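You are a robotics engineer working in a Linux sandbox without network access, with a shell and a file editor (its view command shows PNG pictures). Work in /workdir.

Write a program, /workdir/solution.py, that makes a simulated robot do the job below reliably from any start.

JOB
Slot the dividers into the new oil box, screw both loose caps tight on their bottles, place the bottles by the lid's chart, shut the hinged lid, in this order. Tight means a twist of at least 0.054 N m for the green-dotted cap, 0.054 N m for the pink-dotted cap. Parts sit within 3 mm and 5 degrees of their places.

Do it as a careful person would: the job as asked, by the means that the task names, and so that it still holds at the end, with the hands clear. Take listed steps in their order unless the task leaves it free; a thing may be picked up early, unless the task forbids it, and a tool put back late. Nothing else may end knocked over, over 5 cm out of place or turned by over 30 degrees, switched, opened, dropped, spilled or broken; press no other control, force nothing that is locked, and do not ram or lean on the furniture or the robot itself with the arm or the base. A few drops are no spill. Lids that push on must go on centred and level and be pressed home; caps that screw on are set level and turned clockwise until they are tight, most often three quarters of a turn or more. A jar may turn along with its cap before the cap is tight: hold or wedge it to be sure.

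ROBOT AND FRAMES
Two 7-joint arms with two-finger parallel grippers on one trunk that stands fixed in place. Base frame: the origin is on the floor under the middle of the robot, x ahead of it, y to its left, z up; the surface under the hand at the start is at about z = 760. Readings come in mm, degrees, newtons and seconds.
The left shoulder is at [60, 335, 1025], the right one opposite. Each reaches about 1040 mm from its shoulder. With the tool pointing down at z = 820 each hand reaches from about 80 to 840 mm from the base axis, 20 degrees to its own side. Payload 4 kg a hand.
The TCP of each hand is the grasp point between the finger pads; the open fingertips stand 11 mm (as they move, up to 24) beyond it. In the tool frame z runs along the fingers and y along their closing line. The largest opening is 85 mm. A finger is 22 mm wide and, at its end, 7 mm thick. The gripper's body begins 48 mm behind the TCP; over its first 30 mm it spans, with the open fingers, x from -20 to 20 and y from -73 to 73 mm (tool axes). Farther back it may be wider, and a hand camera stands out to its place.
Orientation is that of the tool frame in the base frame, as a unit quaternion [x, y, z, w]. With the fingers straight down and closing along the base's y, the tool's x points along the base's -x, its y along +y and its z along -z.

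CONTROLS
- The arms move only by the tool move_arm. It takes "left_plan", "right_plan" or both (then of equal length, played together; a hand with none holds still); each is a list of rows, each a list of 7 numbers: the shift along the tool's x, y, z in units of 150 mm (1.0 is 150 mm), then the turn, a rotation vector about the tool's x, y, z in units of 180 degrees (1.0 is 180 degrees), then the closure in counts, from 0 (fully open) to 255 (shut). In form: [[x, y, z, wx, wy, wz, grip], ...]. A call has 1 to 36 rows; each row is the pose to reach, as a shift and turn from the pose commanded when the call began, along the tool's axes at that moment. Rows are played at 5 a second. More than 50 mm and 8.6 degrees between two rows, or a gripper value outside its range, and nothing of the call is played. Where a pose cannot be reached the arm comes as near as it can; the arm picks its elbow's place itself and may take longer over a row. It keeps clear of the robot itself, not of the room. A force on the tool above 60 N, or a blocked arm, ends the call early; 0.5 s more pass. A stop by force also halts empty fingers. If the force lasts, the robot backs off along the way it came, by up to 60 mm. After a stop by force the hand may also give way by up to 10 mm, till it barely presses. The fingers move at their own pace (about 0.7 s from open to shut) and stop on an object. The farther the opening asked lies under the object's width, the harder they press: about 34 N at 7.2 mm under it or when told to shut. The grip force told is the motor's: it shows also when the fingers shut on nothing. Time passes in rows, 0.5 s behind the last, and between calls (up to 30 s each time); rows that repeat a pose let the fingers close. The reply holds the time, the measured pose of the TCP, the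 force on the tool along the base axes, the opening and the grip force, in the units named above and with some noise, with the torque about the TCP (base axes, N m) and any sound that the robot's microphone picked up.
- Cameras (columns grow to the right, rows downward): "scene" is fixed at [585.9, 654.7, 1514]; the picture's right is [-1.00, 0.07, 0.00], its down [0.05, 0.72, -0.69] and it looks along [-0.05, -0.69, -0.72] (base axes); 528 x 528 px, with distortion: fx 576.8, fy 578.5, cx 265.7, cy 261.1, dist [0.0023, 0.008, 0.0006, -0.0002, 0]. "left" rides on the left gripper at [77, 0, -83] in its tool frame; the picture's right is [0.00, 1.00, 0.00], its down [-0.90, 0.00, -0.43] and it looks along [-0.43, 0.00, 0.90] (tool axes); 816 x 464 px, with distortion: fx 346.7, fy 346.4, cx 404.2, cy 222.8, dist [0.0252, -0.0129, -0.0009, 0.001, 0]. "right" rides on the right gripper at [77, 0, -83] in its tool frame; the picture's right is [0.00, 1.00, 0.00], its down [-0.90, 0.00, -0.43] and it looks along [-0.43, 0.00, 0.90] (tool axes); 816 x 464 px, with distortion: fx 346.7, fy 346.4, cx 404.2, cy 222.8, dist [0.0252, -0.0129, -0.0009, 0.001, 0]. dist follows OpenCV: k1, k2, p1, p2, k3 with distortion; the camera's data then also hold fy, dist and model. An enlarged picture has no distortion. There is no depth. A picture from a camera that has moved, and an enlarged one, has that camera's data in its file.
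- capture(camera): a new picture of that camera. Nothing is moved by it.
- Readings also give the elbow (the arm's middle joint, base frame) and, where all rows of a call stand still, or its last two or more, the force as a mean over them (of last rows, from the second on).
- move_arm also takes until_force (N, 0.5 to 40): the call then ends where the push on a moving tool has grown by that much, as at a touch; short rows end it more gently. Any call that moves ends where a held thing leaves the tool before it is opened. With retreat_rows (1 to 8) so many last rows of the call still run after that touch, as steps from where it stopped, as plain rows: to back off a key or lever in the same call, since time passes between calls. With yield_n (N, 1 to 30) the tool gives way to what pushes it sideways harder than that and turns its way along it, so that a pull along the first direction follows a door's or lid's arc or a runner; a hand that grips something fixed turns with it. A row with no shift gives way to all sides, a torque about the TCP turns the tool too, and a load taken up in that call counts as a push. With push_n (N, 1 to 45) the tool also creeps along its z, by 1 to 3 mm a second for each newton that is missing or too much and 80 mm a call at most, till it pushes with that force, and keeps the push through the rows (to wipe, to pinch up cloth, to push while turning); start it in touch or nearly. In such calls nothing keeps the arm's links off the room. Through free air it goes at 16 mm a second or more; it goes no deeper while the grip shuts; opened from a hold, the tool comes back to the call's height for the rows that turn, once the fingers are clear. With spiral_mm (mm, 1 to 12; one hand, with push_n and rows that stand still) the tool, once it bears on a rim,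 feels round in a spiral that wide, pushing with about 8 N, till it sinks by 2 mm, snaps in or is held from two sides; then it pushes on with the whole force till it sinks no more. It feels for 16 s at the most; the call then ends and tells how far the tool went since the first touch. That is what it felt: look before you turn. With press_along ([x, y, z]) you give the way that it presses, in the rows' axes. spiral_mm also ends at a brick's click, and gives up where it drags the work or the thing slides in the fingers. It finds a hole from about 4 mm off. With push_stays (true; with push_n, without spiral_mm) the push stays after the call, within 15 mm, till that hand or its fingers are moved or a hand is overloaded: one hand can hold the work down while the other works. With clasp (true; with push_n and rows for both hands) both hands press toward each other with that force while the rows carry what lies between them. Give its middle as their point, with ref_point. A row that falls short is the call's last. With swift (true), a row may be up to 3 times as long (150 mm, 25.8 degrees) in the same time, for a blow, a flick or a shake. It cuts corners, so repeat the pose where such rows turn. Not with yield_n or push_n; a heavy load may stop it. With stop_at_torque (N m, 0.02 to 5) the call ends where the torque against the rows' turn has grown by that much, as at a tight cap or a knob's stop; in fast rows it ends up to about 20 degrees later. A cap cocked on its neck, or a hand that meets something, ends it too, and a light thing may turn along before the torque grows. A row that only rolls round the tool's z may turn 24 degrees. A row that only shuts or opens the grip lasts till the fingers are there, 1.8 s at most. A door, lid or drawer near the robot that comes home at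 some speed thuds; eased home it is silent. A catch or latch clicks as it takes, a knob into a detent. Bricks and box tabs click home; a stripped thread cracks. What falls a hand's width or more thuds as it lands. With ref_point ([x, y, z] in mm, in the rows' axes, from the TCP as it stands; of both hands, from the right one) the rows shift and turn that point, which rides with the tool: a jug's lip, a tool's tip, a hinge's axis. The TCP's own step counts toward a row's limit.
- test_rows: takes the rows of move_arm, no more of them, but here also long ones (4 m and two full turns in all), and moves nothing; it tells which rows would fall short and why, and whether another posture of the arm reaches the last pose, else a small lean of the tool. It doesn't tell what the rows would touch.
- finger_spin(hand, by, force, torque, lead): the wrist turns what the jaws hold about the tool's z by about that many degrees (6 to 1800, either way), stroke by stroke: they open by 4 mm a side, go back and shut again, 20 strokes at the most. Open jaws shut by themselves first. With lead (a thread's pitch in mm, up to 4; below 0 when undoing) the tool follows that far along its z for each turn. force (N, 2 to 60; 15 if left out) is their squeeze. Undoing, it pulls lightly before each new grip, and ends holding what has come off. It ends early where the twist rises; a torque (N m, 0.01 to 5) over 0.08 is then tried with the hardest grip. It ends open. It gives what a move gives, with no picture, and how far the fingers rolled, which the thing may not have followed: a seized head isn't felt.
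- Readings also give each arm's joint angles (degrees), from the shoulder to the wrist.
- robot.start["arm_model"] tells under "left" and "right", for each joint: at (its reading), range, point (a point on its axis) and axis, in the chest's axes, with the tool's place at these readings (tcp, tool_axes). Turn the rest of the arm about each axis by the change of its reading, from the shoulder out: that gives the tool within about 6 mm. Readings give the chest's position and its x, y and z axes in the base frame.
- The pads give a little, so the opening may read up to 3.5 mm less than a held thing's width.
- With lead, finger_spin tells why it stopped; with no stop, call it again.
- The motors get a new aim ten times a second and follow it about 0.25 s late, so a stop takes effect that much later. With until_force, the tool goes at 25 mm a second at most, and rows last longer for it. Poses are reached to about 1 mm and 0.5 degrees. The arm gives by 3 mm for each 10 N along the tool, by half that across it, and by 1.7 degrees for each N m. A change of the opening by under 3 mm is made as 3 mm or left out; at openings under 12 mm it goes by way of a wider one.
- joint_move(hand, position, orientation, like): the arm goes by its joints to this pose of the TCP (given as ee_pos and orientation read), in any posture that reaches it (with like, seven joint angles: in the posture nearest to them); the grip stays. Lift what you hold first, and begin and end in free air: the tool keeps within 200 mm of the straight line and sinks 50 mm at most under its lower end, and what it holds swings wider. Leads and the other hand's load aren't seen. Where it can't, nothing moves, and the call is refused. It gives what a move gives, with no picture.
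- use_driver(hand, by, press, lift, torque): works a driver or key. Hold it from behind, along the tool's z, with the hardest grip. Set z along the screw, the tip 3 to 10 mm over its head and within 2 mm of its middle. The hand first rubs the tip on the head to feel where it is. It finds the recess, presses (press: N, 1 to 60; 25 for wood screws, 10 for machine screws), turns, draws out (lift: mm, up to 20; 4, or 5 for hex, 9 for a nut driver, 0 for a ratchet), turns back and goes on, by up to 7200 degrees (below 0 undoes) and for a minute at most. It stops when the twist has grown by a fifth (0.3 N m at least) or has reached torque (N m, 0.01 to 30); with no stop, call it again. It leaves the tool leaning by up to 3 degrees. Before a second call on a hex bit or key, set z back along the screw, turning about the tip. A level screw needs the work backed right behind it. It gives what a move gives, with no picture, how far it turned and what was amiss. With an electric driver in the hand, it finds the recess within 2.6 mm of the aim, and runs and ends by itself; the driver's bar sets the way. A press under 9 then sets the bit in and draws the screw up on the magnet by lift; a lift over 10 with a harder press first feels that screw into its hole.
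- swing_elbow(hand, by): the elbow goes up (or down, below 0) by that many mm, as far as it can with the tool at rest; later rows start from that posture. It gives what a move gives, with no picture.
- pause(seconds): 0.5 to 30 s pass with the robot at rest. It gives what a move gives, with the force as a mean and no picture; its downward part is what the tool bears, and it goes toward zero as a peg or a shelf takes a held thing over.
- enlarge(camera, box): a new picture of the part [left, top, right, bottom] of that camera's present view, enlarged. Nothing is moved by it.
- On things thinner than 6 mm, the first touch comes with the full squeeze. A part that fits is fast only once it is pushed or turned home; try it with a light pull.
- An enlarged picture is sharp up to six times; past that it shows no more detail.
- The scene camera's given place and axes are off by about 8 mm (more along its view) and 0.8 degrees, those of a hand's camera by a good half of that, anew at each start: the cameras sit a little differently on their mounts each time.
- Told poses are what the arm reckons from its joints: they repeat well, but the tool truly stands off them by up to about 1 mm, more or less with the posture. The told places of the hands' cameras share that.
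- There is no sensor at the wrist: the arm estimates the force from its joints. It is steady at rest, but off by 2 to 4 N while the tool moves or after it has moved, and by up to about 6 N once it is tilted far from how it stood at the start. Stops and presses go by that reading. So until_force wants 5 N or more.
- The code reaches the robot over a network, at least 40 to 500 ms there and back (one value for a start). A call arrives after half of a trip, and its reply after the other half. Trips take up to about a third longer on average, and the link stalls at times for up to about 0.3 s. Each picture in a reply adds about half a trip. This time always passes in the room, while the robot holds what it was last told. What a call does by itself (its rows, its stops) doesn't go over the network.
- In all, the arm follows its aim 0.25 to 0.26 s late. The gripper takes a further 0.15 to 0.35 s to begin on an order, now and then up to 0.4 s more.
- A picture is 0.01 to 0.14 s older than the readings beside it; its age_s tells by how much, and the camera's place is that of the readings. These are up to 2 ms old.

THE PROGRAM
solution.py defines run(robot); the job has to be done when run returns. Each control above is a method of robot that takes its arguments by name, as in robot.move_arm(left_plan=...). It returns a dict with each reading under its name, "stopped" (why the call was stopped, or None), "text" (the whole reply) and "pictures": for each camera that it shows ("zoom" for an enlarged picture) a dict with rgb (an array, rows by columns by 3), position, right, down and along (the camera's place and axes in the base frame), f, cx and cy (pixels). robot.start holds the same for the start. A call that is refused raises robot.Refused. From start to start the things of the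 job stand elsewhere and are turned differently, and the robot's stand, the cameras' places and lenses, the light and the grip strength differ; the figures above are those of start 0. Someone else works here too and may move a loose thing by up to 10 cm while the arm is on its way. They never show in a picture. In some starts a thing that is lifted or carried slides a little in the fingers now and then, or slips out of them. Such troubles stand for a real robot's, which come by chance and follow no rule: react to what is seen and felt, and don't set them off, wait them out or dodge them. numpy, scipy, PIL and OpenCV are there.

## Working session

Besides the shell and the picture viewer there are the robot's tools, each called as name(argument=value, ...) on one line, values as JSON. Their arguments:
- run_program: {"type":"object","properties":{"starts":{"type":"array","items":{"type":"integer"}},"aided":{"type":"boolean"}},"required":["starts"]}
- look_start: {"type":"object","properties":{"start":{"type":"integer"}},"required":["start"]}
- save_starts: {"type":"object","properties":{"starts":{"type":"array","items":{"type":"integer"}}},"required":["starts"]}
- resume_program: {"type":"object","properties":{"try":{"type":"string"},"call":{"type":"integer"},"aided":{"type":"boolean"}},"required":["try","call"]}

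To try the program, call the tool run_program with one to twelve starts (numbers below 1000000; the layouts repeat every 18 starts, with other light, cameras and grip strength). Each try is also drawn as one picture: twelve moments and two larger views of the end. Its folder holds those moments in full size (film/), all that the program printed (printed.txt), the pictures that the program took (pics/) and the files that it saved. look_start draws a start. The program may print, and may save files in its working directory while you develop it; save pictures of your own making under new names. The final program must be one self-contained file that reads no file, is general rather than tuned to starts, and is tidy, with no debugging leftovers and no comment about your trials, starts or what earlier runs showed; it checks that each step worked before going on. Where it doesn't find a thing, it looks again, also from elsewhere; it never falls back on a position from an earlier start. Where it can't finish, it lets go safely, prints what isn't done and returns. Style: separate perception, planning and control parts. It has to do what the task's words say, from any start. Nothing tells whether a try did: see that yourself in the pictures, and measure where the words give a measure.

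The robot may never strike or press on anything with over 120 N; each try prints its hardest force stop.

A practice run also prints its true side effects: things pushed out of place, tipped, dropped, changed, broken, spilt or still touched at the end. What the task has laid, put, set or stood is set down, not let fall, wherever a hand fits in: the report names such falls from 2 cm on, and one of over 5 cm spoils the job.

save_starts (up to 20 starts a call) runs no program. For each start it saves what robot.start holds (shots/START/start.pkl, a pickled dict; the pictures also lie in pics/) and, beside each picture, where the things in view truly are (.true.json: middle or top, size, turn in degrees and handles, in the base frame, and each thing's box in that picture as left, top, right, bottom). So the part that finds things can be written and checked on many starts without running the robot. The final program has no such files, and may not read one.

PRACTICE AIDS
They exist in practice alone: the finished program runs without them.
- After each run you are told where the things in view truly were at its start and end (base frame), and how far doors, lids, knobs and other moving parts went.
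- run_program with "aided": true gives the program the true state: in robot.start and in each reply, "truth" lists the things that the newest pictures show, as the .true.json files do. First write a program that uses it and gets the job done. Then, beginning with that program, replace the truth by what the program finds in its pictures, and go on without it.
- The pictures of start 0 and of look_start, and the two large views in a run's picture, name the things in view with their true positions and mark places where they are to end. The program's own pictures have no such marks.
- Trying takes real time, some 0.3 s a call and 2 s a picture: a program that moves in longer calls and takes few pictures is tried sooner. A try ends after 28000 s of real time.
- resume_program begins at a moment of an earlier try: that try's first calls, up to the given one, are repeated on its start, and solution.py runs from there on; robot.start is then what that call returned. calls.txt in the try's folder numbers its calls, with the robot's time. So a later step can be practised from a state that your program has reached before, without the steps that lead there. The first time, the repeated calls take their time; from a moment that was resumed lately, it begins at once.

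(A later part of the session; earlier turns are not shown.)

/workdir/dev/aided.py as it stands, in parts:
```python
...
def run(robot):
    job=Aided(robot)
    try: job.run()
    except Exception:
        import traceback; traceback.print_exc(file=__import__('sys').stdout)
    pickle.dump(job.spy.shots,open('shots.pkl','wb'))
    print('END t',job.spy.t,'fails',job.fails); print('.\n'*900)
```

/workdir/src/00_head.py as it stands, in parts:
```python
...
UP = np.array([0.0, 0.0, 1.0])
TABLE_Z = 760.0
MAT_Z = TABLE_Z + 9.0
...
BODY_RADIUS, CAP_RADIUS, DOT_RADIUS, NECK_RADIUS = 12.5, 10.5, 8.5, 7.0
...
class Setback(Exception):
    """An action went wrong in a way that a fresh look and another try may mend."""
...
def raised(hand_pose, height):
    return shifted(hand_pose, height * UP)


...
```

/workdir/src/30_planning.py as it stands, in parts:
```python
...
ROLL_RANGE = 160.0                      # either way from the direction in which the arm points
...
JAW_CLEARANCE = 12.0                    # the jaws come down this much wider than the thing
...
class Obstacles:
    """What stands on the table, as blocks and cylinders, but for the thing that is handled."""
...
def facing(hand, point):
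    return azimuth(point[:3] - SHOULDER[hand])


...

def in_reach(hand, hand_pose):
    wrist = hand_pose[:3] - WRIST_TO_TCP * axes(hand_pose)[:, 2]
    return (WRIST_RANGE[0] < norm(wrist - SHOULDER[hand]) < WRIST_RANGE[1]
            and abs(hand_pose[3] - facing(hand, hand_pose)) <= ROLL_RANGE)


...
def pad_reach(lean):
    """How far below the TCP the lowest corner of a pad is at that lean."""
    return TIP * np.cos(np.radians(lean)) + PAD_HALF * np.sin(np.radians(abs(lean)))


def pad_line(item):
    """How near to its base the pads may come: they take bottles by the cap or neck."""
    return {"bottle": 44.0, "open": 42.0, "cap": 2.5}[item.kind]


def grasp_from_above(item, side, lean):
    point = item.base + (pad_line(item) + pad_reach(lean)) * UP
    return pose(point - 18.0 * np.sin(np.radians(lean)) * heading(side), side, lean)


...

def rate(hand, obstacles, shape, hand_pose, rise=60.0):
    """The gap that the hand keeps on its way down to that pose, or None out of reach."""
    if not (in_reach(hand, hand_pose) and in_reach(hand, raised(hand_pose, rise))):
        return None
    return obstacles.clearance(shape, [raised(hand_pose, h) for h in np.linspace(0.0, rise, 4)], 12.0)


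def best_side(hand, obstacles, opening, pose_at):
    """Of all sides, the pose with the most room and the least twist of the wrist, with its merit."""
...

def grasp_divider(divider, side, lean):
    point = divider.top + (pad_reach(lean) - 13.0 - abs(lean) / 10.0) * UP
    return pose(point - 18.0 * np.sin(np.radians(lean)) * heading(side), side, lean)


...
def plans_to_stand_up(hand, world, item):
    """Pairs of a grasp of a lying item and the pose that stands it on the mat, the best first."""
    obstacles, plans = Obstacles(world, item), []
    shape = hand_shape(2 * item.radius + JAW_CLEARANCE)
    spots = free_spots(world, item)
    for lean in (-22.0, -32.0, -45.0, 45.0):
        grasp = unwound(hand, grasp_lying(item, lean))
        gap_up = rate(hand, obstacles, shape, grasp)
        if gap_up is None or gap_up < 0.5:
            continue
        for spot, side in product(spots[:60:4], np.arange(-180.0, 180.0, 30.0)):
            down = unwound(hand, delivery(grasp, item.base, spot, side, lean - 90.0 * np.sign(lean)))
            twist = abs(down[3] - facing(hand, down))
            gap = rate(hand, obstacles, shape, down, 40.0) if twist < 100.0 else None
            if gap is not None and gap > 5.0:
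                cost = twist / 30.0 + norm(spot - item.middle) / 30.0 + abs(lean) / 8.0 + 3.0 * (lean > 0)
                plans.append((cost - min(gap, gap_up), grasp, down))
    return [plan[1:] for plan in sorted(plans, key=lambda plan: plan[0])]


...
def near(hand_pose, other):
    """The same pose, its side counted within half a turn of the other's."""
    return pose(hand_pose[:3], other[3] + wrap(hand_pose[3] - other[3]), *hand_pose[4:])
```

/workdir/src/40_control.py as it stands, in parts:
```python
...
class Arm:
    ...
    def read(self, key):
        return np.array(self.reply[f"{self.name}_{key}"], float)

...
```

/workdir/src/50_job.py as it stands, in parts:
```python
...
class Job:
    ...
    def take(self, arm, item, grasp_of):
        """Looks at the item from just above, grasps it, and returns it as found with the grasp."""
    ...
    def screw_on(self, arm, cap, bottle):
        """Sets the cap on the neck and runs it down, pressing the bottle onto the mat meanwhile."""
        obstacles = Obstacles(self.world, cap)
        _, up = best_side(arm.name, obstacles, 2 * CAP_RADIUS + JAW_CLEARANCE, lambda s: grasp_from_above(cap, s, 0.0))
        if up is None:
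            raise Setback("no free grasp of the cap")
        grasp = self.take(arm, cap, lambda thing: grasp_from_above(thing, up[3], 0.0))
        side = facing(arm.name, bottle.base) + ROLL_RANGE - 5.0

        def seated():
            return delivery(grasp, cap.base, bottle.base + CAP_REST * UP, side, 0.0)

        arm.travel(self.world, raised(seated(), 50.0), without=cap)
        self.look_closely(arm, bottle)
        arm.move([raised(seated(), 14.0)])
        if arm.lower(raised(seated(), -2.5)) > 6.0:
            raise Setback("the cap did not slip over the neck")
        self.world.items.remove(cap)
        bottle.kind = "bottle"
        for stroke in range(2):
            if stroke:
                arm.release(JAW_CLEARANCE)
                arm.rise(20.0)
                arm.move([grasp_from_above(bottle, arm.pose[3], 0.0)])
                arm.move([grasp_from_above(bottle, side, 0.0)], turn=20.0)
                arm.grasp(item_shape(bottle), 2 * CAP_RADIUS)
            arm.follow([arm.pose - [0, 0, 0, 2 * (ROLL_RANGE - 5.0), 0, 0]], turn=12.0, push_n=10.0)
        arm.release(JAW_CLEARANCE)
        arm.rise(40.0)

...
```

```bash
cd /workdir && python3 - <<'EOF'
s=open('src/30_planning.py').read()
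s=s.replace('''def in_reach(hand, hand_pose):''','''def in_reach(hand, hand_pose, roll=ROLL_RANGE):''').replace("abs(hand_pose[3] - facing(hand, hand_pose)) <= ROLL_RANGE)","abs(hand_pose[3] - facing(hand, hand_pose)) <= roll)")
s=s.replace('''def rate(hand, obstacles, shape, hand_pose, rise=60.0):''','''def rate(hand, obstacles, shape, hand_pose, rise=60.0, roll=ROLL_RANGE):''').replace("if not (in_reach(hand, hand_pose) and in_reach(hand, raised(hand_pose, rise))):","if not (in_reach(hand, hand_pose, roll) and in_reach(hand, raised(hand_pose, rise), roll)):")
s=s.replace("gap_up = rate(hand, obstacles, shape, grasp)","gap_up = rate(hand, obstacles, shape, grasp, roll=180.0)")
s=s.replace('''def grasp_from_above(item, side, lean):
    point = item.base + (pad_line(item) + pad_reach(lean)) * UP''','''def grasp_from_above(item, side, lean, shallow=0.0):
    point = item.base + (pad_line(item) + shallow + pad_reach(lean)) * UP''')
s=s.replace('''def grasp_divider(''','''def plan_cap_grasp(hand, world, cap):
    """The side from which to take a cap, and by how much less deep: the mat's edge may be near."""
    obstacles = Obstacles(world, cap)
    for shallow in (0.0, MAT_Z - TABLE_Z - 1.0):
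        _, grasp = best_side(hand, obstacles, 2 * CAP_RADIUS + JAW_CLEARANCE,
                             lambda side: grasp_from_above(cap, side, 0.0, shallow))
        if grasp is not None:
            return grasp[3], shallow
    raise Setback("no free grasp of the cap")


def grasp_divider(''')
open('src/30_planning.py','w').write(s)
s=open('src/50_job.py').read()
s=s.replace('''        obstacles = Obstacles(self.world, cap)
        _, up = best_side(arm.name, obstacles, 2 * CAP_RADIUS + JAW_CLEARANCE, lambda s: grasp_from_above(cap, s, 0.0))
        if up is None:
            raise Setback("no free grasp of the cap")
        grasp = self.take(arm, cap, lambda thing: grasp_from_above(thing, up[3], 0.0))
''','''        side, shallow = plan_cap_grasp(arm.name, self.world, cap)
        grasp = self.take(arm, cap, lambda thing: grasp_from_above(thing, side, 0.0, shallow))
''')
open('src/50_job.py','w').write(s)
EOF
cat src/00_head.py src/30_planning.py src/40_control.py src/50_job.py dev/aided.py > solution.py; (python3 dev/mock.py 4 5 8 > tmp/m1 &  python3 dev/mock.py 9 13 > tmp/m2; wait); cat tmp/m1 tmp/m2
```

```text
4 cpu 14 calls 236 ['END t 519.4 fails 0']
5 cpu 12 calls 249 ['END t 550.0 fails 0']
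8 cpu 11 calls 239 ['END t 526.6 fails 0']
9 cpu 2 calls 62 ['!! SETBACK no way to stand the thing up', '!! SETBACK no way to stand the thing up', '!! SETBACK no way to stand the thing up', '!! SETBACK no way to stand the thing up', "    if s.fails>3: raise Unfinished('fails')", 'solution.Unfinished: fails', 'END t 143.6 fails 4']
13 cpu 10 calls 229 ['END t 507.2 fails 0']
```

run_program(starts=[0,9,5], aided=true)

```text
start 0: the program ran to its end; ended at 216 s after 119 calls; force stops 0; side effects: ob lime cap is still touched; picture: runs/012_start0/film.png
truly, at the start (base frame, mm): long divider middle [660.0, -215.0, 785.0], turned -90.0 degrees; short divider middle [560.0, -215.0, 785.0], turned -90.0 degrees; long divider middle [610.0, -215.0, 785.0], turned -90.0 degrees; short divider middle [510.0, -215.0, 785.0], turned -90.0 degrees; patchouli oil bottle middle [600.0, 163.0, 799.0], turned -115.0 degrees; lime oil bottle middle [540.0, 105.0, 797.0], turned -78.0 degrees; clove oil bottle middle [660.0, 105.0, 799.0], turned -91.0 degrees; jasmine oil bottle middle [660.0, 221.0, 799.0], turned -104.0 degrees; chamomile oil bottle middle [608.0, 297.0, 773.0], turned -6.0 degrees; rose oil bottle middle [540.0, 159.0, 797.0], turned -80.0 degrees; pepper oil bottle middle [600.0, 101.0, 799.0], turned -93.0 degrees; mandarin oil bottle middle [544.0, 299.0, 772.0], turned 173.0 degrees; juniper oil bottle middle [660.0, 159.0, 799.0], turned -69.0 degrees; green-dotted cap middle [432.0, 130.0, 770.0], turned -97.0 degrees; pink-dotted cap middle [495.0, 183.0, 778.0], turned -113.0 degrees; hinged lid middle [703.0, -20.0, 868.0], turned to 108.0 degrees (shut 0.0, open 108.0)
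truly, at the end (base frame, mm): long divider middle [590.0, -2.0, 790.0], turned 0.0 degrees; short divider middle [610.0, -21.0, 790.0], turned -90.0 degrees; long divider middle [590.0, -39.0, 790.0], turned 0.0 degrees; short divider middle [570.0, -21.0, 790.0], turned -90.0 degrees; patchouli oil bottle middle [600.0, 163.0, 799.0], turned -115.0 degrees; lime oil bottle middle [541.0, 105.0, 797.0], turned -83.0 degrees; clove oil bottle middle [660.0, 105.0, 799.0], turned -91.0 degrees; jasmine oil bottle middle [660.0, 221.0, 799.0], turned -104.0 degrees; chamomile oil bottle middle [608.0, 297.0, 773.0], turned -6.0 degrees; rose oil bottle middle [540.0, 159.0, 797.0], turned -80.0 degrees; pepper oil bottle middle [600.0, 101.0, 799.0], turned -93.0 degrees; mandarin oil bottle middle [544.0, 299.0, 772.0], turned 173.0 degrees; juniper oil bottle middle [660.0, 159.0, 799.0], turned -69.0 degrees; green-dotted cap middle [542.0, 105.0, 822.0], turned 127.0 degrees; pink-dotted cap middle [495.0, 183.0, 778.0], turned -113.0 degrees; hinged lid middle [702.0, -20.0, 868.0], turned to 108.0 degrees (shut 0.0, open 108.0)
truly, parts that move: hinged lid turns from 0 (shut) to 108 (open) degrees: 108 at the start, 108 to 108 on the way, 108 at the end
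^^^^^^^^^^^^^^^^^^^
  File "solution.py", line 581, in follow
    arrived = self.play(poses[:count], [opening] * count, **options)
  File "solution.py", line 553, in play
    self.reply = self.robot.move_arm(**{f"{self.name}_plan": self.rows(poses, openings)}, **options)
                 ~~~~~~~~~~~~~~~~~~~^^^^^^^^^^^^^^^^^^^^^^^^^^^^^^^^^^^^^^^^^^^^^^^^^^^^^^^^^^^^^^^^
  File "solution.py", line 813, in call
    r=f(**kw)
           ~~~~~~~~~~~~^^
Refused: row 1 steps farther than a row can; nothing moved
END t 215.2 fails 1
.
.
.
.
.
.
.
.
.
.
.
.
.
.
.
.
.
.
.
.
.
.
.
.
.
.
.
.
.
.
.
.
.
.
.
.
.
.
.
.
.
.
.
.
.
.
.
.
.
.
.
.
.
.
.
.
.
.
.
.
.
.
.
.
.
.
.
.
.
.
.
.
.
.
.
.
.
.
.
.
.
.
.
.
.
.
.
.
.
.
.
.
.
.
.
.
.
.
.
.
.
.
.
.
.
.
.
.
.
.
.
.
.
.
.
.
.
.
.
.
.
.
.
.
.
.
.
.
.
.
.
.
.
.
.
.
.
.
.
.
.
.
.
.
.
.
.
.
.
.
.
.
.
.
.
.
.
.
.
.
.
.
.
.
.
.
.
.
.
.
.
.
.
.
.
.
.
.
.
.
.
.
.
.
.
.
.
.
.
.
.
.
.
.
.
.
.
.
.
.
.
.
.
.
.
.
.
.
.
.
.
.
.
.
.
.
.
.
.
.
.
.
.
.
.
.
.
.
.
.
.
.
.
.
.
.
.
.
.
.
.
.
.
.
.
.
.
.
.
.
.
.
.
.
.
.
.
.
.
.
.
.
.
.
.
.
.
.
.
.
.
.
.
.
.
.
.
.
.
.
.
.
.
.
.
.
.
.
.
.
.
.
.
.
.
.
.
.
.
.
.
.
.
.
.
.
.
.
.
.
.
.
.
.
.
.
.
.
.
.
.
.
.
.
.
.
.
.
.
.
.
.
.
.
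.
.
.
.
.
.
.
.
.
.
.
.
.
.
.
.
.
.
.
.
.
.
.
.
.
.
.
.
.
.
.
.
.
.
.
.
.
.
.
.
.
.
.
.
.
.
.
.
.
.
.
.
.
.
.
.
.
.
.
.
.
.
.
.
.
.
.
.
.
.
.
.
.
.
.
.
.
.
.
.
.
.
.
.
.
.
.
.
.
.
.
.
.
.
.
.
.
.
.
.
.
.
.
.
.
.
.
.
.
.
.
.
.
.
.
.
.
.
.
.
.
.
.
.
.
.
.
.
.
.
.
.
.
.
.
.
.
.
.
.
.
.
.
.
.
.
.
.
.
.
.
.
.
.
.
.
.
.
.
.
.
.
.
.
.
.
.
.
.
.
.
.
.
.
.
.
.
.
.
.
.
.
.
.
.
.
.
.
.
.
.
.
.
.
.
.
.
.
.
.
.
.
.
.
.
.
.
.
.
.
.
.
.
.
.
.
.
.
.
.
.
.
.
.
.
.
.
.
.
.
.
.
.
.
.
.
.
.
.
.
.
.
.
.
.
.
.
.
.
.
.
.
.
.
.
.
.
.
.
.
.
.
.
.
.
.
.
.
.
.
.
.
.
.
.
.
.
.
.
.
.
.
.
.
.
.
.
.
.
.
.
.
.
.
.
.
.
.
.
.
.
.
.
.
.
.
.
.
.
.
.
.
.
.
.
.
.
.
.
.
.
.
.
.
.
.
.
.
.
.
.
.
.
.
.
.
.
.
.
.
.
.
.
.
.
.
.
.
.
.
.
.
.
.
.
.
.
.
.
.
.
.
.
.
.
.
.
.
.
.
.
.
.
.
.
.
.
.
.
.
.
.
.
.
.
.
.
.
.
.
.
.
.
.
.
.
.
.
.
.
.
.
.
.
.
.
.
.
.
.
.
.
.
.
.
.
.
.
.
.
.
.
.
.
.
.
.
.
.
.
.
.
.
.
.
.
.
.
.
.
.
.
.
.
.
.
.
.
.
.
.
.
.
.
.
.
.
.
.
.
.
.
.
.
.
.
.
.
.
.
.
.
.
.
.
.
.
.
.
.
.
.
.
.
.
.
.
.
.
.
.
.
.
.
.
.
.
.
.
.
.
.
.
.
.
.
.
.
.
.
.
.
.
.
.
.
.
.
.
.
.
.
.
.
.
.
.
.
.
.
.
.
.
.
.
.
.
.
.
.
.
.
.
.
.
.
.
.
.
.
.
.
.
.
.
.
.
.
.
.
.
.
.
.
.
.

start 9: the program ran to its end; ended at 134 s after 69 calls; force stops 0; side effects: none; picture: runs/012_start9/film.png
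truly, at the start (base frame, mm): long divider middle [560.0, -65.0, 785.0], turned -90.0 degrees; short divider middle [460.0, -65.0, 785.0], turned -90.0 degrees; long divider middle [510.0, -65.0, 785.0], turned -90.0 degrees; short divider middle [410.0, -65.0, 785.0], turned -90.0 degrees; patchouli oil bottle middle [500.0, 313.0, 799.0], turned -115.0 degrees; lime oil bottle middle [427.0, 243.0, 797.0], turned 29.0 degrees; clove oil bottle middle [560.0, 255.0, 799.0], turned -91.0 degrees; jasmine oil bottle middle [554.0, 440.0, 772.0], turned 179.0 degrees; chamomile oil bottle middle [531.0, 359.0, 799.0], turned -168.0 degrees; rose oil bottle middle [440.0, 309.0, 797.0], turned -80.0 degrees; pepper oil bottle middle [494.0, 221.0, 799.0], turned -82.0 degrees; mandarin oil bottle middle [442.0, 440.0, 772.0], turned -180.0 degrees; juniper oil bottle middle [571.0, 306.0, 799.0], turned 45.0 degrees; green-dotted cap middle [326.0, 264.0, 770.0], turned -80.0 degrees; pink-dotted cap middle [383.0, 309.0, 778.0], turned -90.0 degrees; hinged lid middle [603.0, 130.0, 868.0], turned to 108.0 degrees (shut 0.0, open 108.0)
truly, at the end (base frame, mm): long divider middle [490.0, 149.0, 790.0], turned -1.0 degrees; short divider middle [459.0, -65.0, 785.0], turned -90.0 degrees; long divider middle [490.0, 149.0, 822.0], turned -1.0 degrees; short divider middle [409.0, -65.0, 785.0], turned -90.0 degrees; patchouli oil bottle middle [500.0, 313.0, 799.0], turned -115.0 degrees; lime oil bottle middle [427.0, 243.0, 797.0], turned 29.0 degrees; clove oil bottle middle [560.0, 255.0, 799.0], turned -91.0 degrees; jasmine oil bottle middle [554.0, 440.0, 772.0], turned 179.0 degrees; chamomile oil bottle middle [531.0, 359.0, 799.0], turned -168.0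 degrees; rose oil bottle middle [440.0, 309.0, 797.0], turned -80.0 degrees; pepper oil bottle middle [494.0, 221.0, 799.0], turned -82.0 degrees; mandarin oil bottle middle [442.0, 440.0, 772.0], turned -180.0 degrees; juniper oil bottle middle [571.0, 306.0, 799.0], turned 45.0 degrees; green-dotted cap middle [326.0, 264.0, 770.0], turned -80.0 degrees; pink-dotted cap middle [383.0, 309.0, 778.0], turned -90.0 degrees; hinged lid middle [603.0, 129.0, 868.0], turned to 108.0 degrees (shut 0.0, open 108.0)
truly, parts that move: hinged lid turns from 0 (shut) to 108 (open) degrees: 108 at the start, 108 to 108 on the way, 108 at the end
^^
  File "solution.py", line 696, in stand_up
    raise Setback("no way to stand the thing up")
<run_path>.Setback: no way to stand the thing up

During handling of the above exception, another exception occurred:

Traceback (most recent call last):
  File "solution.py", line 940, in run
    try: job.run()
         ~~~~~~~^^
  File "solution.py", line 923, in run
    s.attempt(s.screw_on,L,c,b) if c.upright else s.attempt(s.stand_up,L,c)
                                                  ~~~~~~~~~^^^^^^^^^^^^^^^^
  File "solution.py", line 897, in attempt
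    if s.fails>3: raise Unfinished('fails')
                  ^^^^^^^^^^^^^^^^^^^^^^^^^
<run_path>.Unfinished: fails
END t 133.1 fails 4
.
.
.
.
.
.
.
.
.
.
.
.
.
.
.
.
.
.
.
.
.
.
.
.
.
.
.
.
.
.
.
.
.
.
.
.
.
.
.
.
.
.
.
.
.
.
.
.
.
.
.
.
.
.
.
.
.
.
.
.
.
.
.
.
.
.
.
.
.
.
.
.
.
.
.
.
.
.
.
.
.
.
.
.
.
.
.
.
.
.
.
.
.
.
.
.
.
.
.
.
.
.
.
.
.
.
.
.
.
.
.
.
.
.
.
.
.
.
.
.
.
.
.
.
.
.
.
.
.
.
.
.
.
.
.
.
.
.
.
.
.
.
.
.
.
.
.
.
.
.
.
.
.
.
.
.
.
.
.
.
.
.
.
.
.
.
.
.
.
.
.
.
.
.
.
.
.
.
.
.
.
.
.
.
.
.
.
.
.
.
.
.
.
.
.
.
.
.
.
.
.
.
.
.
.
.
.
.
.
.
.
.
.
.
.
.
.
.
.
.
.
.
.
.
.
.
.
.
.
.
.
.
.
.
.
.
.
.
.
.
.
.
.
.
.
.
.
.
.
.
.
.
.
.
.
.
.
.
.
.
.
.
.
.
.
.
.
.
.
.
.
.
.
.
.
.
.
.
.
.
.
.
.
.
.
.
.
.
.
.
.
.
.
.
.
.
.
.
.
.
.
.
.
.
.
.
.
.
.
.
.
.
.
.
.
.
.
.
.
.
.
.
.
.
.
.
.
.
.
.
.
.
.
.
.
.
.
.
.
.
.
.
.
.
.
.
.
.
.
.
.
.
.
.
.
.
.
.
.
.
.
.
.
.
.
.
.
.
.
.
.
.
.
.
.
.
.
.
.
.
.
.
.
.
.
.
.
.
.
.
.
.
.
.
.
.
.
.
.
.
.
.
.
.
.
.
.
.
.
.
.
.
.
.
.
.
.
.
.
.
.
.
.
.
.
.
.
.
.
.
.
.
.
.
.
.
.
.
.
.
.
.
.
.
.
.
.
.
.
.
.
.
.
.
.
.
.
.
.
.
.
.
.
.
.
.
.
.
.
.
.
.
.
.
.
.
.
.
.
.
.
.
.
.
.
.
.
.
.
.
.
.
.
.
.
.
.
.
.
.
.
.
.
.
.
.
.
.
.
.
.
.
.
.
.
.
.
.
.
.
.
.
.
.
.
.
.
.
.
.
.
.
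.
.
.
.
.
.
.
.
.
.
.
.
.
.
.
.
.
.
.
.
.
.
.
.
.
.
.
.
.
.
.
.
.
.
.
.
.
.
.
.
.
.
.
.
.
.
.
.
.
.
.
.
.
.
.
.
.
.
.
.
.
.
.
.
.
.
.
.
.
.
.
.
.
.
.
.
.
.
.
.
.
.
.
.
.
.
.
.
.
.
.
.
.
.
.
.
.
.
.
.
.
.
.
.
.
.
.
.
.
.
.
.
.
.
.
.
.
.
.
.
.
.
.
.
.
.
.
.
.
.
.
.
.
.
.
.
.
.
.
.
.
.
.
.
.
.
.
.
.
.
.
.
.
.
.
.
.
.
.
.
.
.
.
.
.
.
.
.
.
.
.
.
.
.
.
.
.
.
.
.
.
.
.
.
.
.
.
.
.
.
.
.
.
.
.
.
.
.
.
.
.
.
.
.
.
.
.
.
.
.
.
.
.
.
.
.
.
.
.
.
.
.
.
.
.
.
.
.
.
.
.
.
.
.
.
.
.
.
.
.
.
.
.
.
.
.
.
.
.
.
.
.
.
.
.
.
.
.
.
.
.
.
.
.
.
.
.
.
.
.
.
.
.
.
.
.
.
.
.
.
.
.
.
.
.
.
.
.
.
.
.
.
.
.
.
.
.
.
.
.
.
.
.
.
.
.
.
.
.
.
.
.
.
.
.
.
.
.
.
.
.
.
.
.
.
.
.
.
.
.
.
.
.
.
.
.
.
.
.
.
.
.
.
.
.
.
.
.
.
.
.
.
.
.
.
.
.
.
.
.
.
.
.
.
.
.
.
.

start 5: the program ran to its end; ended at 161 s after 91 calls; force stops 0; side effects: ob lime cap is still touched; picture: runs/012_start5/film.png
truly, at the start (base frame, mm): long divider middle [710.0, -165.0, 785.0], turned -90.0 degrees; short divider middle [610.0, -165.0, 785.0], turned -90.0 degrees; long divider middle [660.0, -165.0, 785.0], turned -90.0 degrees; short divider middle [560.0, -165.0, 785.0], turned -90.0 degrees; patchouli oil bottle middle [650.0, 213.0, 799.0], turned -115.0 degrees; lime oil bottle middle [587.0, 140.0, 797.0], turned -163.0 degrees; clove oil bottle middle [710.0, 155.0, 799.0], turned -91.0 degrees; jasmine oil bottle middle [730.0, 343.0, 772.0], turned -1.0 degrees; chamomile oil bottle middle [651.0, 298.0, 799.0], turned -112.0 degrees; rose oil bottle middle [590.0, 209.0, 797.0], turned -80.0 degrees; pepper oil bottle middle [637.0, 171.0, 799.0], turned -1.0 degrees; mandarin oil bottle middle [567.0, 303.0, 799.0], turned 28.0 degrees; juniper oil bottle middle [704.0, 223.0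, 799.0], turned -116.0 degrees; green-dotted cap middle [504.0, 127.0, 778.0], turned -27.0 degrees; pink-dotted cap middle [475.0, 236.0, 770.0], turned 88.0 degrees; hinged lid middle [753.0, 30.0, 868.0], turned to 108.0 degrees (shut 0.0, open 108.0)
truly, at the end (base frame, mm): long divider middle [641.0, 47.0, 790.0], turned 0.0 degrees; short divider middle [661.0, 29.0, 790.0], turned -90.0 degrees; long divider middle [641.0, 11.0, 790.0], turned 0.0 degrees; short divider middle [621.0, 29.0, 790.0], turned -90.0 degrees; patchouli oil bottle middle [650.0, 213.0, 799.0], turned -115.0 degrees; lime oil bottle middle [589.0, 140.0, 797.0], turned -166.0 degrees; clove oil bottle middle [710.0, 155.0, 799.0], turned -91.0 degrees; jasmine oil bottle middle [730.0, 343.0, 772.0], turned -1.0 degrees; chamomile oil bottle middle [651.0, 298.0, 799.0], turned -112.0 degrees; rose oil bottle middle [590.0, 209.0, 797.0], turned -80.0 degrees; pepper oil bottle middle [637.0, 171.0, 799.0], turned -1.0 degrees; mandarin oil bottle middle [567.0, 303.0, 799.0], turned 27.0 degrees; juniper oil bottle middle [704.0, 223.0, 799.0], turned -116.0 degrees; green-dotted cap middle [589.0, 140.0, 822.0], turned -30.0 degrees; pink-dotted cap middle [475.0, 236.0, 770.0], turned 88.0 degrees; hinged lid middle [754.0, 29.0, 868.0], turned to 108.0 degrees (shut 0.0, open 108.0)
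truly, parts that move: hinged lid turns from 0 (shut) to 108 (open) degrees: 108 at the start, 108 to 108 on the way, 108 at the end
^^^^^^^^^^^^^^^^^^^
  File "solution.py", line 581, in follow
    arrived = self.play(poses[:count], [opening] * count, **options)
  File "solution.py", line 553, in play
    self.reply = self.robot.move_arm(**{f"{self.name}_plan": self.rows(poses, openings)}, **options)
                 ~~~~~~~~~~~~~~~~~~~^^^^^^^^^^^^^^^^^^^^^^^^^^^^^^^^^^^^^^^^^^^^^^^^^^^^^^^^^^^^^^^^
  File "solution.py", line 813, in call
    r=f(**kw)
           ~~~~~~~~~~~~^^
Refused: row 1 steps farther than a row can; nothing moved
END t 160.9 fails 0
.
.
.
.
.
.
.
.
.
.
.
.
.
.
.
.
.
.
.
.
.
.
.
.
.
.
.
.
.
.
.
.
.
.
.
.
.
.
.
.
.
.
.
.
.
.
.
.
.
.
.
.
.
.
.
.
.
.
.
.
.
.
.
.
.
.
.
.
.
.
.
.
.
.
.
.
.
.
.
.
.
.
.
.
.
.
.
.
.
.
.
.
.
.
.
.
.
.
.
.
.
.
.
.
.
.
.
.
.
.
.
.
.
.
.
.
.
.
.
.
.
.
.
.
.
.
.
.
.
.
.
.
.
.
.
.
.
.
.
.
.
.
.
.
.
.
.
.
.
.
.
.
.
.
.
.
.
.
.
.
.
.
.
.
.
.
.
.
.
.
.
.
.
.
.
.
.
.
.
.
.
.
.
.
.
.
.
.
.
.
.
.
.
.
.
.
.
.
.
.
.
.
.
.
.
.
.
.
.
.
.
.
.
.
.
.
.
.
.
.
.
.
.
.
.
.
.
.
.
.
.
.
.
.
.
.
.
.
.
.
.
.
.
.
.
.
.
.
.
.
.
.
.
.
.
.
.
.
.
.
.
.
.
.
.
.
.
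.
.
.
.
.
.
.
.
.
.
.
.
.
.
.
.
.
.
.
.
.
.
.
.
.
.
.
.
.
.
.
.
.
.
.
.
.
.
.
.
.
.
.
.
.
.
.
.
.
.
.
.
.
.
.
.
.
.
.
.
.
.
.
.
.
.
.
.
.
.
.
.
.
.
.
.
.
.
.
.
.
.
.
.
.
.
.
.
.
.
.
.
.
.
.
.
.
.
.
.
.
.
.
.
.
.
.
.
.
.
.
.
.
.
.
.
.
.
.
.
.
.
.
.
.
.
.
.
.
.
.
.
.
.
.
.
.
.
.
.
.
.
.
.
.
.
.
.
.
.
.
.
.
.
.
.
.
.
.
.
.
.
.
.
.
.
.
.
.
.
.
.
.
.
.
.
.
.
.
.
.
.
.
.
.
.
.
.
.
.
.
.
.
.
.
.
.
.
.
.
.
.
.
.
.
.
.
.
.
.
.
.
.
.
.
.
.
.
.
.
.
.
.
.
.
.
.
.
.
.
.
.
.
.
.
.
.
.
.
.
.
.
.
.
.
.
.
.
.
.
.
.
.
.
.
.
.
.
.
.
.
.
.
.
.
.
.
.
.
.
.
.
.
.
.
.
.
.
.
.
.
.
.
.
.
.
.
.
.
.
.
.
.
.
.
.
.
.
.
.
.
.
.
.
.
.
.
.
.
.
.
.
.
.
.
.
.
.
.
.
.
.
.
.
.
.
.
.
.
.
.
.
.
.
.
.
.
.
.
.
.
.
.
.
.
.
.
.
.
.
.
.
.
.
.
.
.
.
.
.
.
.
.
.
.
.
.
.
.
.
.
.
.
.
.
.
.
.
.
.
.
.
.
.
.
.
.
.
.
.
.
.
.
.
.
.
.
.
.
.
.
.
.
.
.
.
.
.
.
.
.
.
.
.
.
.
.
.
.
.
.
.
.
.
.
.
.
.
.
.
.
.
.
.
.
.
.
.
.
.
.
.
.
.
.
.
.
.
.
.
.
.
.
.
.
.
.
.
.
.
.
.
.
.
.
.
.
.
.
.
.
.
.
.
.
.
.
.
.
.
.
.
.
.
.
.
.
.
.
.
.
.
.
.
.
.
.
.
.
.
.
.
.
.
.
.
.
.
.
.
.
.
.
.
.
.
.
.
.
.
.
.
.
.
.
.
.
.
.
.
.
.
.
.
.
.
.
.
.
.
.
.
.
.
.
.
.
.
.
.
.
.
.
.
.
.
.
.
.
.
.
.
.
.
.
.
.
.
.
.
.
.
.
.
.
.
.
.
.
.
.
.
.
.
.
.
.
.
.
.
.
.
.
.
.
.
.
.
.
.
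.
.
.
.
.
.
.
.
.
.
.
.
.
.
.
.
.
.
.
.
.
.
.
.
.
.
.
.
.
.
.
.
.
```

```bash
cd /workdir; sed -i "s/; print('.\\\\n'\*900)//; s/^    print('END t'/    print(' '*1900); print('END t'/" dev/aided.py; tail -3 dev/aided.py; grep -v '^\.$' runs/012_start0/printed.txt | sed -n '/^== stand_up/,/Traceback/p' | cut -c1-230; grep -v '^\.$' runs/012_start9/printed.txt | sed -n '/^== insert/,/^== stand_up/p' | cut -c1-200 | head -48
```

```text
        import traceback; traceback.print_exc(file=__import__('sys').stdout)
    pickle.dump(job.spy.shots,open('shots.pkl','wb'))
    print(' '*1900); print('END t',job.spy.t,'fails',job.fails)
== stand_up ['', 'lime'] t 158.2
  test left left hand would fall short: row 15, 16, 17 (row 15: joint 4 at its end (1 is at the shoulder); short by 5.0 mm and 15.0 degrees; another posture of the arm reaches the last pose)
  test left left hand would fall short: row 15, 16, 17 (row 15: joint 4 at its end (1 is at the shoulder); short by 1.0 mm and 7.0 degrees; another posture of the arm reaches the last pose)
  test left every row is in reach
  l move 19  [442.5, 149.0, 1061.5] -156 -16 -0 F [0.4, -0.5, -1.3] w 32.9 0 J [5, 12, -37, 95, 24, 70, 108] t 165.3 
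  l move 10  [418.8, 131.7, 833.2] 173 -22 -0 F [0.8, -2.6, -1.4] w 32.9 0 J [27, 26, -13, 130, 73, 17, 80] t 168.3 
  l move 1  [419.2, 131.3, 809.9] 173 -22 -0 F [-0.6, -1.0, -2.3] w 32.9 0 J [35, 29, -3, 132, 89, 12, 63] t 169.8 
  l move 5 {'until_force': 6.0} [418.8, 132.0, 788.2] 173 -22 -0 F [-1.8, -0.6, -2.9] w 32.9 0 J [32, 33, -7, 132, 107, 16, 45] t 171.5 
  l move 1  [418.7, 132.0, 788.3] 173 -22 -0 F [-1.9, -0.6, -2.8] w 19.6 33 J [32, 33, -7, 133, 107, 16, 45] t 173.0 
  l move 18  [448.1, 119.0, 804.8] -64 29 -0 F [-0.2, -1.2, -1.5] w 19.6 34 J [-13, 40, -36, 127, -11, 0, 62] t 178.1 
      TRUE green-dotted cap [451.0, 114.0, 783.0] 62.0 41
  l move 14  [471.1, 109.3, 805.2] 30 68 0 F [1.3, -2.2, -2.2] w 19.6 34 J [32, 77, -50, 113, -78, -116, 8] t 183.9 
      TRUE green-dotted cap [487.0, 118.0, 791.0] 163.0 3
  l move 4 {'until_force': 6.0} [471.5, 108.6, 791.8] 30 68 0 F [0.2, -0.6, 3.1] w 19.6 34 J [37, 75, -43, 112, -81, -109, 5] t 185.4 
      TRUE green-dotted cap [487.0, 118.0, 778.0] 163.0 3
  l move 1  [471.3, 108.5, 791.8] 30 68 0 F [1.2, -1.3, -2.7] w 31.5 0 J [37, 75, -43, 112, -81, -109, 5] t 187.1 
      TRUE green-dotted cap [487.0, 118.0, 778.0] 164.0 0
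  l move 1  [451.4, 98.1, 822.6] 30 68 0 F [-0.3, -1.8, -4.5] w 31.5 0 J [42, 68, -39, 113, -88, -104, 5] t 188.1 
  l move 16  [554.7, 43.6, 1060.0] -10 12 -0 F [0.2, -0.4, -1.7] w 0.0 27 J [1, 46, -74, 66, -127, -89, 127] t 192.0 
  l move 7  [554.5, 233.9, 1060.8] -10 12 0 F [-0.5, -1.4, -1.0] w 0.0 27 J [-32, 42, -85, 82, -131, -84, 141] t 194.5 
== screw_on ['', 'lime', 'lime'] t 194.5
  l move 8  [486.8, 117.9, 841.0] 0 -0 0 F [0.5, -0.7, -2.1] w 32.9 0 J [-9, 56, -66, 96, -125, -68, 108] t 197.5 
  l move 1  [486.2, 117.5, 817.8] -0 -0 0 F [-0.4, -0.2, -1.0] w 32.9 0 J [-9, 58, -64, 97, -123, -65, 107] t 198.8 
  l move 5 {'until_force': 6.0} [487.3, 117.6, 795.9] 0 -0 0 F [0.6, -0.6, -1.4] w 32.9 0 J [-8, 59, -63, 98, -121, -63, 106] t 200.5 
  l move 1  [487.4, 117.6, 796.1] 0 -0 0 F [0.0, -0.6, -1.1] w 20.5 34 J [-8, 59, -63, 98, -121, -63, 106] t 202.1 
  l move 21  [539.9, 105.6, 892.2] 129 -0 0 F [-0.3, 0.0, -0.7] w 20.5 34 J [4, 44, -39, 81, -151, -65, 4] t 207.0 
      TRUE green-dotted cap [540.0, 105.0, 874.0] -66.0 1
  l move 1  [540.1, 104.9, 856.2] 130 -0 -0 F [-1.7, -0.1, -2.3] w 20.5 34 J [4, 46, -38, 84, -149, -60, 2] t 208.3 
      TRUE green-dotted cap [540.0, 105.0, 838.0] -66.0 1
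  l move 4 {'until_force': 6.0} [540.0, 105.4, 842.2] 130 -0 0 F [0.0, -0.5, -0.2] w 20.5 34 J [4, 48, -37, 84, -149, -59, 1] t 210.1 ["stopped in row 4 (left hand): the force on the tool changed by as much as was asked; the comma
      TRUE green-dotted cap [540.0, 105.0, 824.0] -66.0 1
  l move 14 {'push_n': 10.0} [541.5, 104.8, 840.6] -37 0 0 F [-0.7, -1.0, 10.3] w 20.5 34 J [-8, 63, -71, 84, -119, -76, 149] t 215.2 
      TRUE lime oil bottle [541.0, 105.0, 797.0] -83.0 0
      TRUE green-dotted cap [542.0, 105.0, 822.0] 127.0 0
Traceback (most recent call last):
== insert ['', '', ''] t 35.5
  r move 5  [560.4, -64.8, 857.4] 90 -0 0 F [1.3, 0.6, 0.5] w 24.5 0 J [36, 45, 16, 76, -13, 61, 71] t 38.5 
  r move 1  [560.1, -64.7, 830.5] 90 0 0 F [1.4, 0.7, -2.4] w 24.5 0 J [36, 47, 15, 78, -13, 57, 72] t 40.3 
  r move 4 {'until_force': 6.0} [559.8, -65.4, 811.0] 90 -0 0 F [1.9, 0.6, 0.2] w 24.5 0 J [36, 48, 14, 79, -13, 55, 72] t 42.0 
  r move 1  [560.0, -65.1, 811.7] 90 0 0 F [1.4, 0.6, 0.0] w 2.9 38 J [36, 48, 14, 79, -13, 55, 72] t 43.7 
  r move 17  [559.3, -65.0, 920.7] 90 -0 -0 F [3.1, -0.8, -0.4] w 0.0 31 J [36, 41, 16, 72, -11, 69, 70] t 45.4 ['stopped in row 4 (right hand): the held thing left the tool; the commanded pose is now
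!! SETBACK the thing slipped out of the fingers
  r move 1  [559.2, -65.2, 920.8] 90 -0 0 F [2.2, 0.4, 0.7] w 11.9 0 J [36, 41, 16, 71, -11, 69, 70] t 47.6 
  r move 2  [559.2, -65.4, 981.4] 90 -0 -0 F [2.2, -0.3, -0.5] w 11.9 0 J [36, 38, 16, 65, -10, 78, 69] t 48.9 
  r move 6  [491.1, 119.7, 938.7] 90 15 -0 F [2.4, -0.4, 0.5] w 85.3 0 J [45, 40, 10, 70, -20, 62, 60] t 51.2 
== insert ['', '', ''] t 51.2
  r move 7  [560.2, -64.8, 857.0] 90 0 -0 F [2.5, -0.9, 0.2] w 24.1 0 J [36, 45, 16, 76, -13, 60, 72] t 54.4 
  r move 1  [559.8, -65.5, 830.2] 90 0 -0 F [2.1, 1.3, -0.5] w 24.1 0 J [36, 47, 15, 78, -13, 57, 72] t 56.2 
  r move 4 {'until_force': 6.0} [560.1, -65.7, 811.3] 90 0 -0 F [2.6, -0.4, 0.9] w 24.1 0 J [36, 48, 14, 79, -13, 54, 72] t 57.9 
  r move 1  [559.8, -65.5, 811.4] 90 0 -0 F [2.2, -0.3, 1.0] w 2.9 38 J [36, 48, 14, 79, -13, 54, 72] t 59.6 
  r move 17  [491.5, 148.9, 861.7] 180 -0 0 F [3.8, 0.2, -0.6] w 2.9 38 J [46, 55, -5, 52, 5, 72, 130] t 64.1 
      TRUE long divider [492.0, 150.0, 835.0] 0.0 0
  r move 10 {'until_force': 8.0} [490.4, 148.6, 853.7] 180 0 0 F [1.0, -1.9, 1.7] w 2.9 38 J [46, 56, -6, 53, 5, 72, 130] t 65.7 ["stopped in row 4 (right hand): the force on the tool changed by as mu
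      TRUE long divider [491.0, 150.0, 827.0] 0.0 0
!! SETBACK the divider did not go in
  r move 1  [490.5, 148.5, 853.7] 180 0 0 F [1.9, -1.6, 1.0] w 14.8 0 J [46, 56, -6, 53, 5, 72, 130] t 67.8 
      TRUE long divider [489.0, 149.0, 818.0] 0.0 7
  r move 2  [490.0, 148.2, 914.1] 180 0 0 F [4.0, 0.6, -2.5] w 14.8 0 J [46, 53, -6, 48, 5, 80, 130] t 69.1 
  r move 4  [489.4, 117.3, 939.8] -180 9 -6 F [2.8, 1.4, -1.1] w 85.3 0 J [37, 51, -12, 49, -2, 84, 136] t 71.1 
== insert ['', '', ''] t 71.1
  r move 14  [509.5, -65.0, 857.3] 90 -0 0 F [2.1, -1.4, -1.5] w 24.1 0 J [38, 40, 13, 86, -10, 55, 68] t 75.9 
  r move 1  [509.9, -65.3, 830.1] 90 -0 0 F [1.5, -0.4, 0.7] w 24.1 0 J [38, 42, 12, 88, -11, 52, 68] t 77.7 
  r move 4 {'until_force': 6.0} [509.1, -65.1, 811.3] 90 -0 0 F [1.6, -1.5, 0.2] w 24.1 0 J [37, 44, 12, 89, -11, 49, 68] t 79.4 
  r move 1  [509.4, -65.2, 811.3] 90 -0 0 F [2.7, -1.5, 0.5] w 2.9 38 J [37, 44, 12, 89, -11, 49, 68] t 81.2 
  r move 15  [491.1, 148.1, 861.2] 180 0 0 F [3.0, 0.4, -0.3] w 2.9 38 J [45, 56, -8, 52, 7, 73, 129] t 85.4 
      TRUE long divider [490.0, 149.0, 790.0] 0.0 0
      TRUE long divider+ [491.0, 149.0, 835.0] 0.0 0
  r move 10 {'until_force': 8.0} [489.9, 148.8, 853.0] 180 -0 0 F [1.1, 0.2, 2.5] w 2.9 38 J [45, 56, -8, 53, 7, 71, 128] t 87.2 ["stopped in row 4 (right hand): the force on the tool changed by as mu
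      TRUE long divider+ [490.0, 150.0, 827.0] 0.0 0
!! SETBACK the divider did not go in
  r move 1  [491.4, 148.1, 853.4] 180 -0 -0 F [1.1, -0.1, -0.6] w 14.8 0 J [45, 56, -8, 53, 7, 71, 128] t 89.4 
      TRUE long divider+ [490.0, 149.0, 822.0] -1.0 0
  r move 2  [491.4, 148.1, 913.3] 180 -0 -0 F [1.9, -0.5, -1.3] w 14.8 0 J [45, 53, -9, 48, 7, 80, 128] t 90.8 
  r move 4  [489.8, 117.2, 939.2] -180 10 -6 F [2.4, -1.2, 0.8] w 85.0 0 J [36, 52, -14, 48, 0, 84, 135] t 92.5 
  r move 24  [349.7, -358.0, 1079.6] 23 1 -1 F [3.2, -0.7, 1.4] w 85.0 0 J [11, -4, 16, 104, 1, 78, 27] t 99.4 
  r move 4  [329.3, -430.4, 1079.6] -0 -0 -0 F [3.1, 1.7, 0.0] w 85.0 0 J [4, -4, 23, 104, 2, 80, 18] t 101.1 
  l move 19  [469.3, 150.4, 1078.6] -147 -24 -0 F [-0.4, 0.7, 0.2] w 85.3 0 J [48, 12, 11, 92, 22, 69, 103] t 105.8 
  l move 5  [493.4, 108.6, 1001.2] -170 -28 -0 F [-0.3, -0.1, 1.8] w 85.3 0 J [46, 15, 8, 105, 28, 44, 113] t 107.7 
  l move 5  [439.2, 121.5, 1001.5] -170 0 0 F [-0.5, 0.1, 0.9] w 85.3 0 J [31, 19, 4, 92, -1, 69, 143] t 110.2 
  l move 16  [487.2, 148.2, 900.2] -76 15 -0 F [0.5, -0.1, 1.2] w 85.3 0 J [27, 26, 18, 106, -30, 47, 85] t 115.0 
  l move 17  [498.1, 131.5, 1037.5] 14 15 -0 F [-1.1, -0.8, -0.1] w 85.3 0 J [61, 19, 41, 91, -4, 62, -36] t 119.9 
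  l move 16  [489.9, 135.6, 902.1] 105 -0 0 F [-1.7, 0.2, 0.5] w 85.3 0 J [57, 38, 54, 95, -34, 64, -98] t 124.7 
  l move 20  [455.0, 193.6, 1061.0] -10 12 0 F [-0.6, -0.8, 0.7] w 0.0 34 J [54, 7, 38, 99, -4, 64, -5] t 130.3 
```

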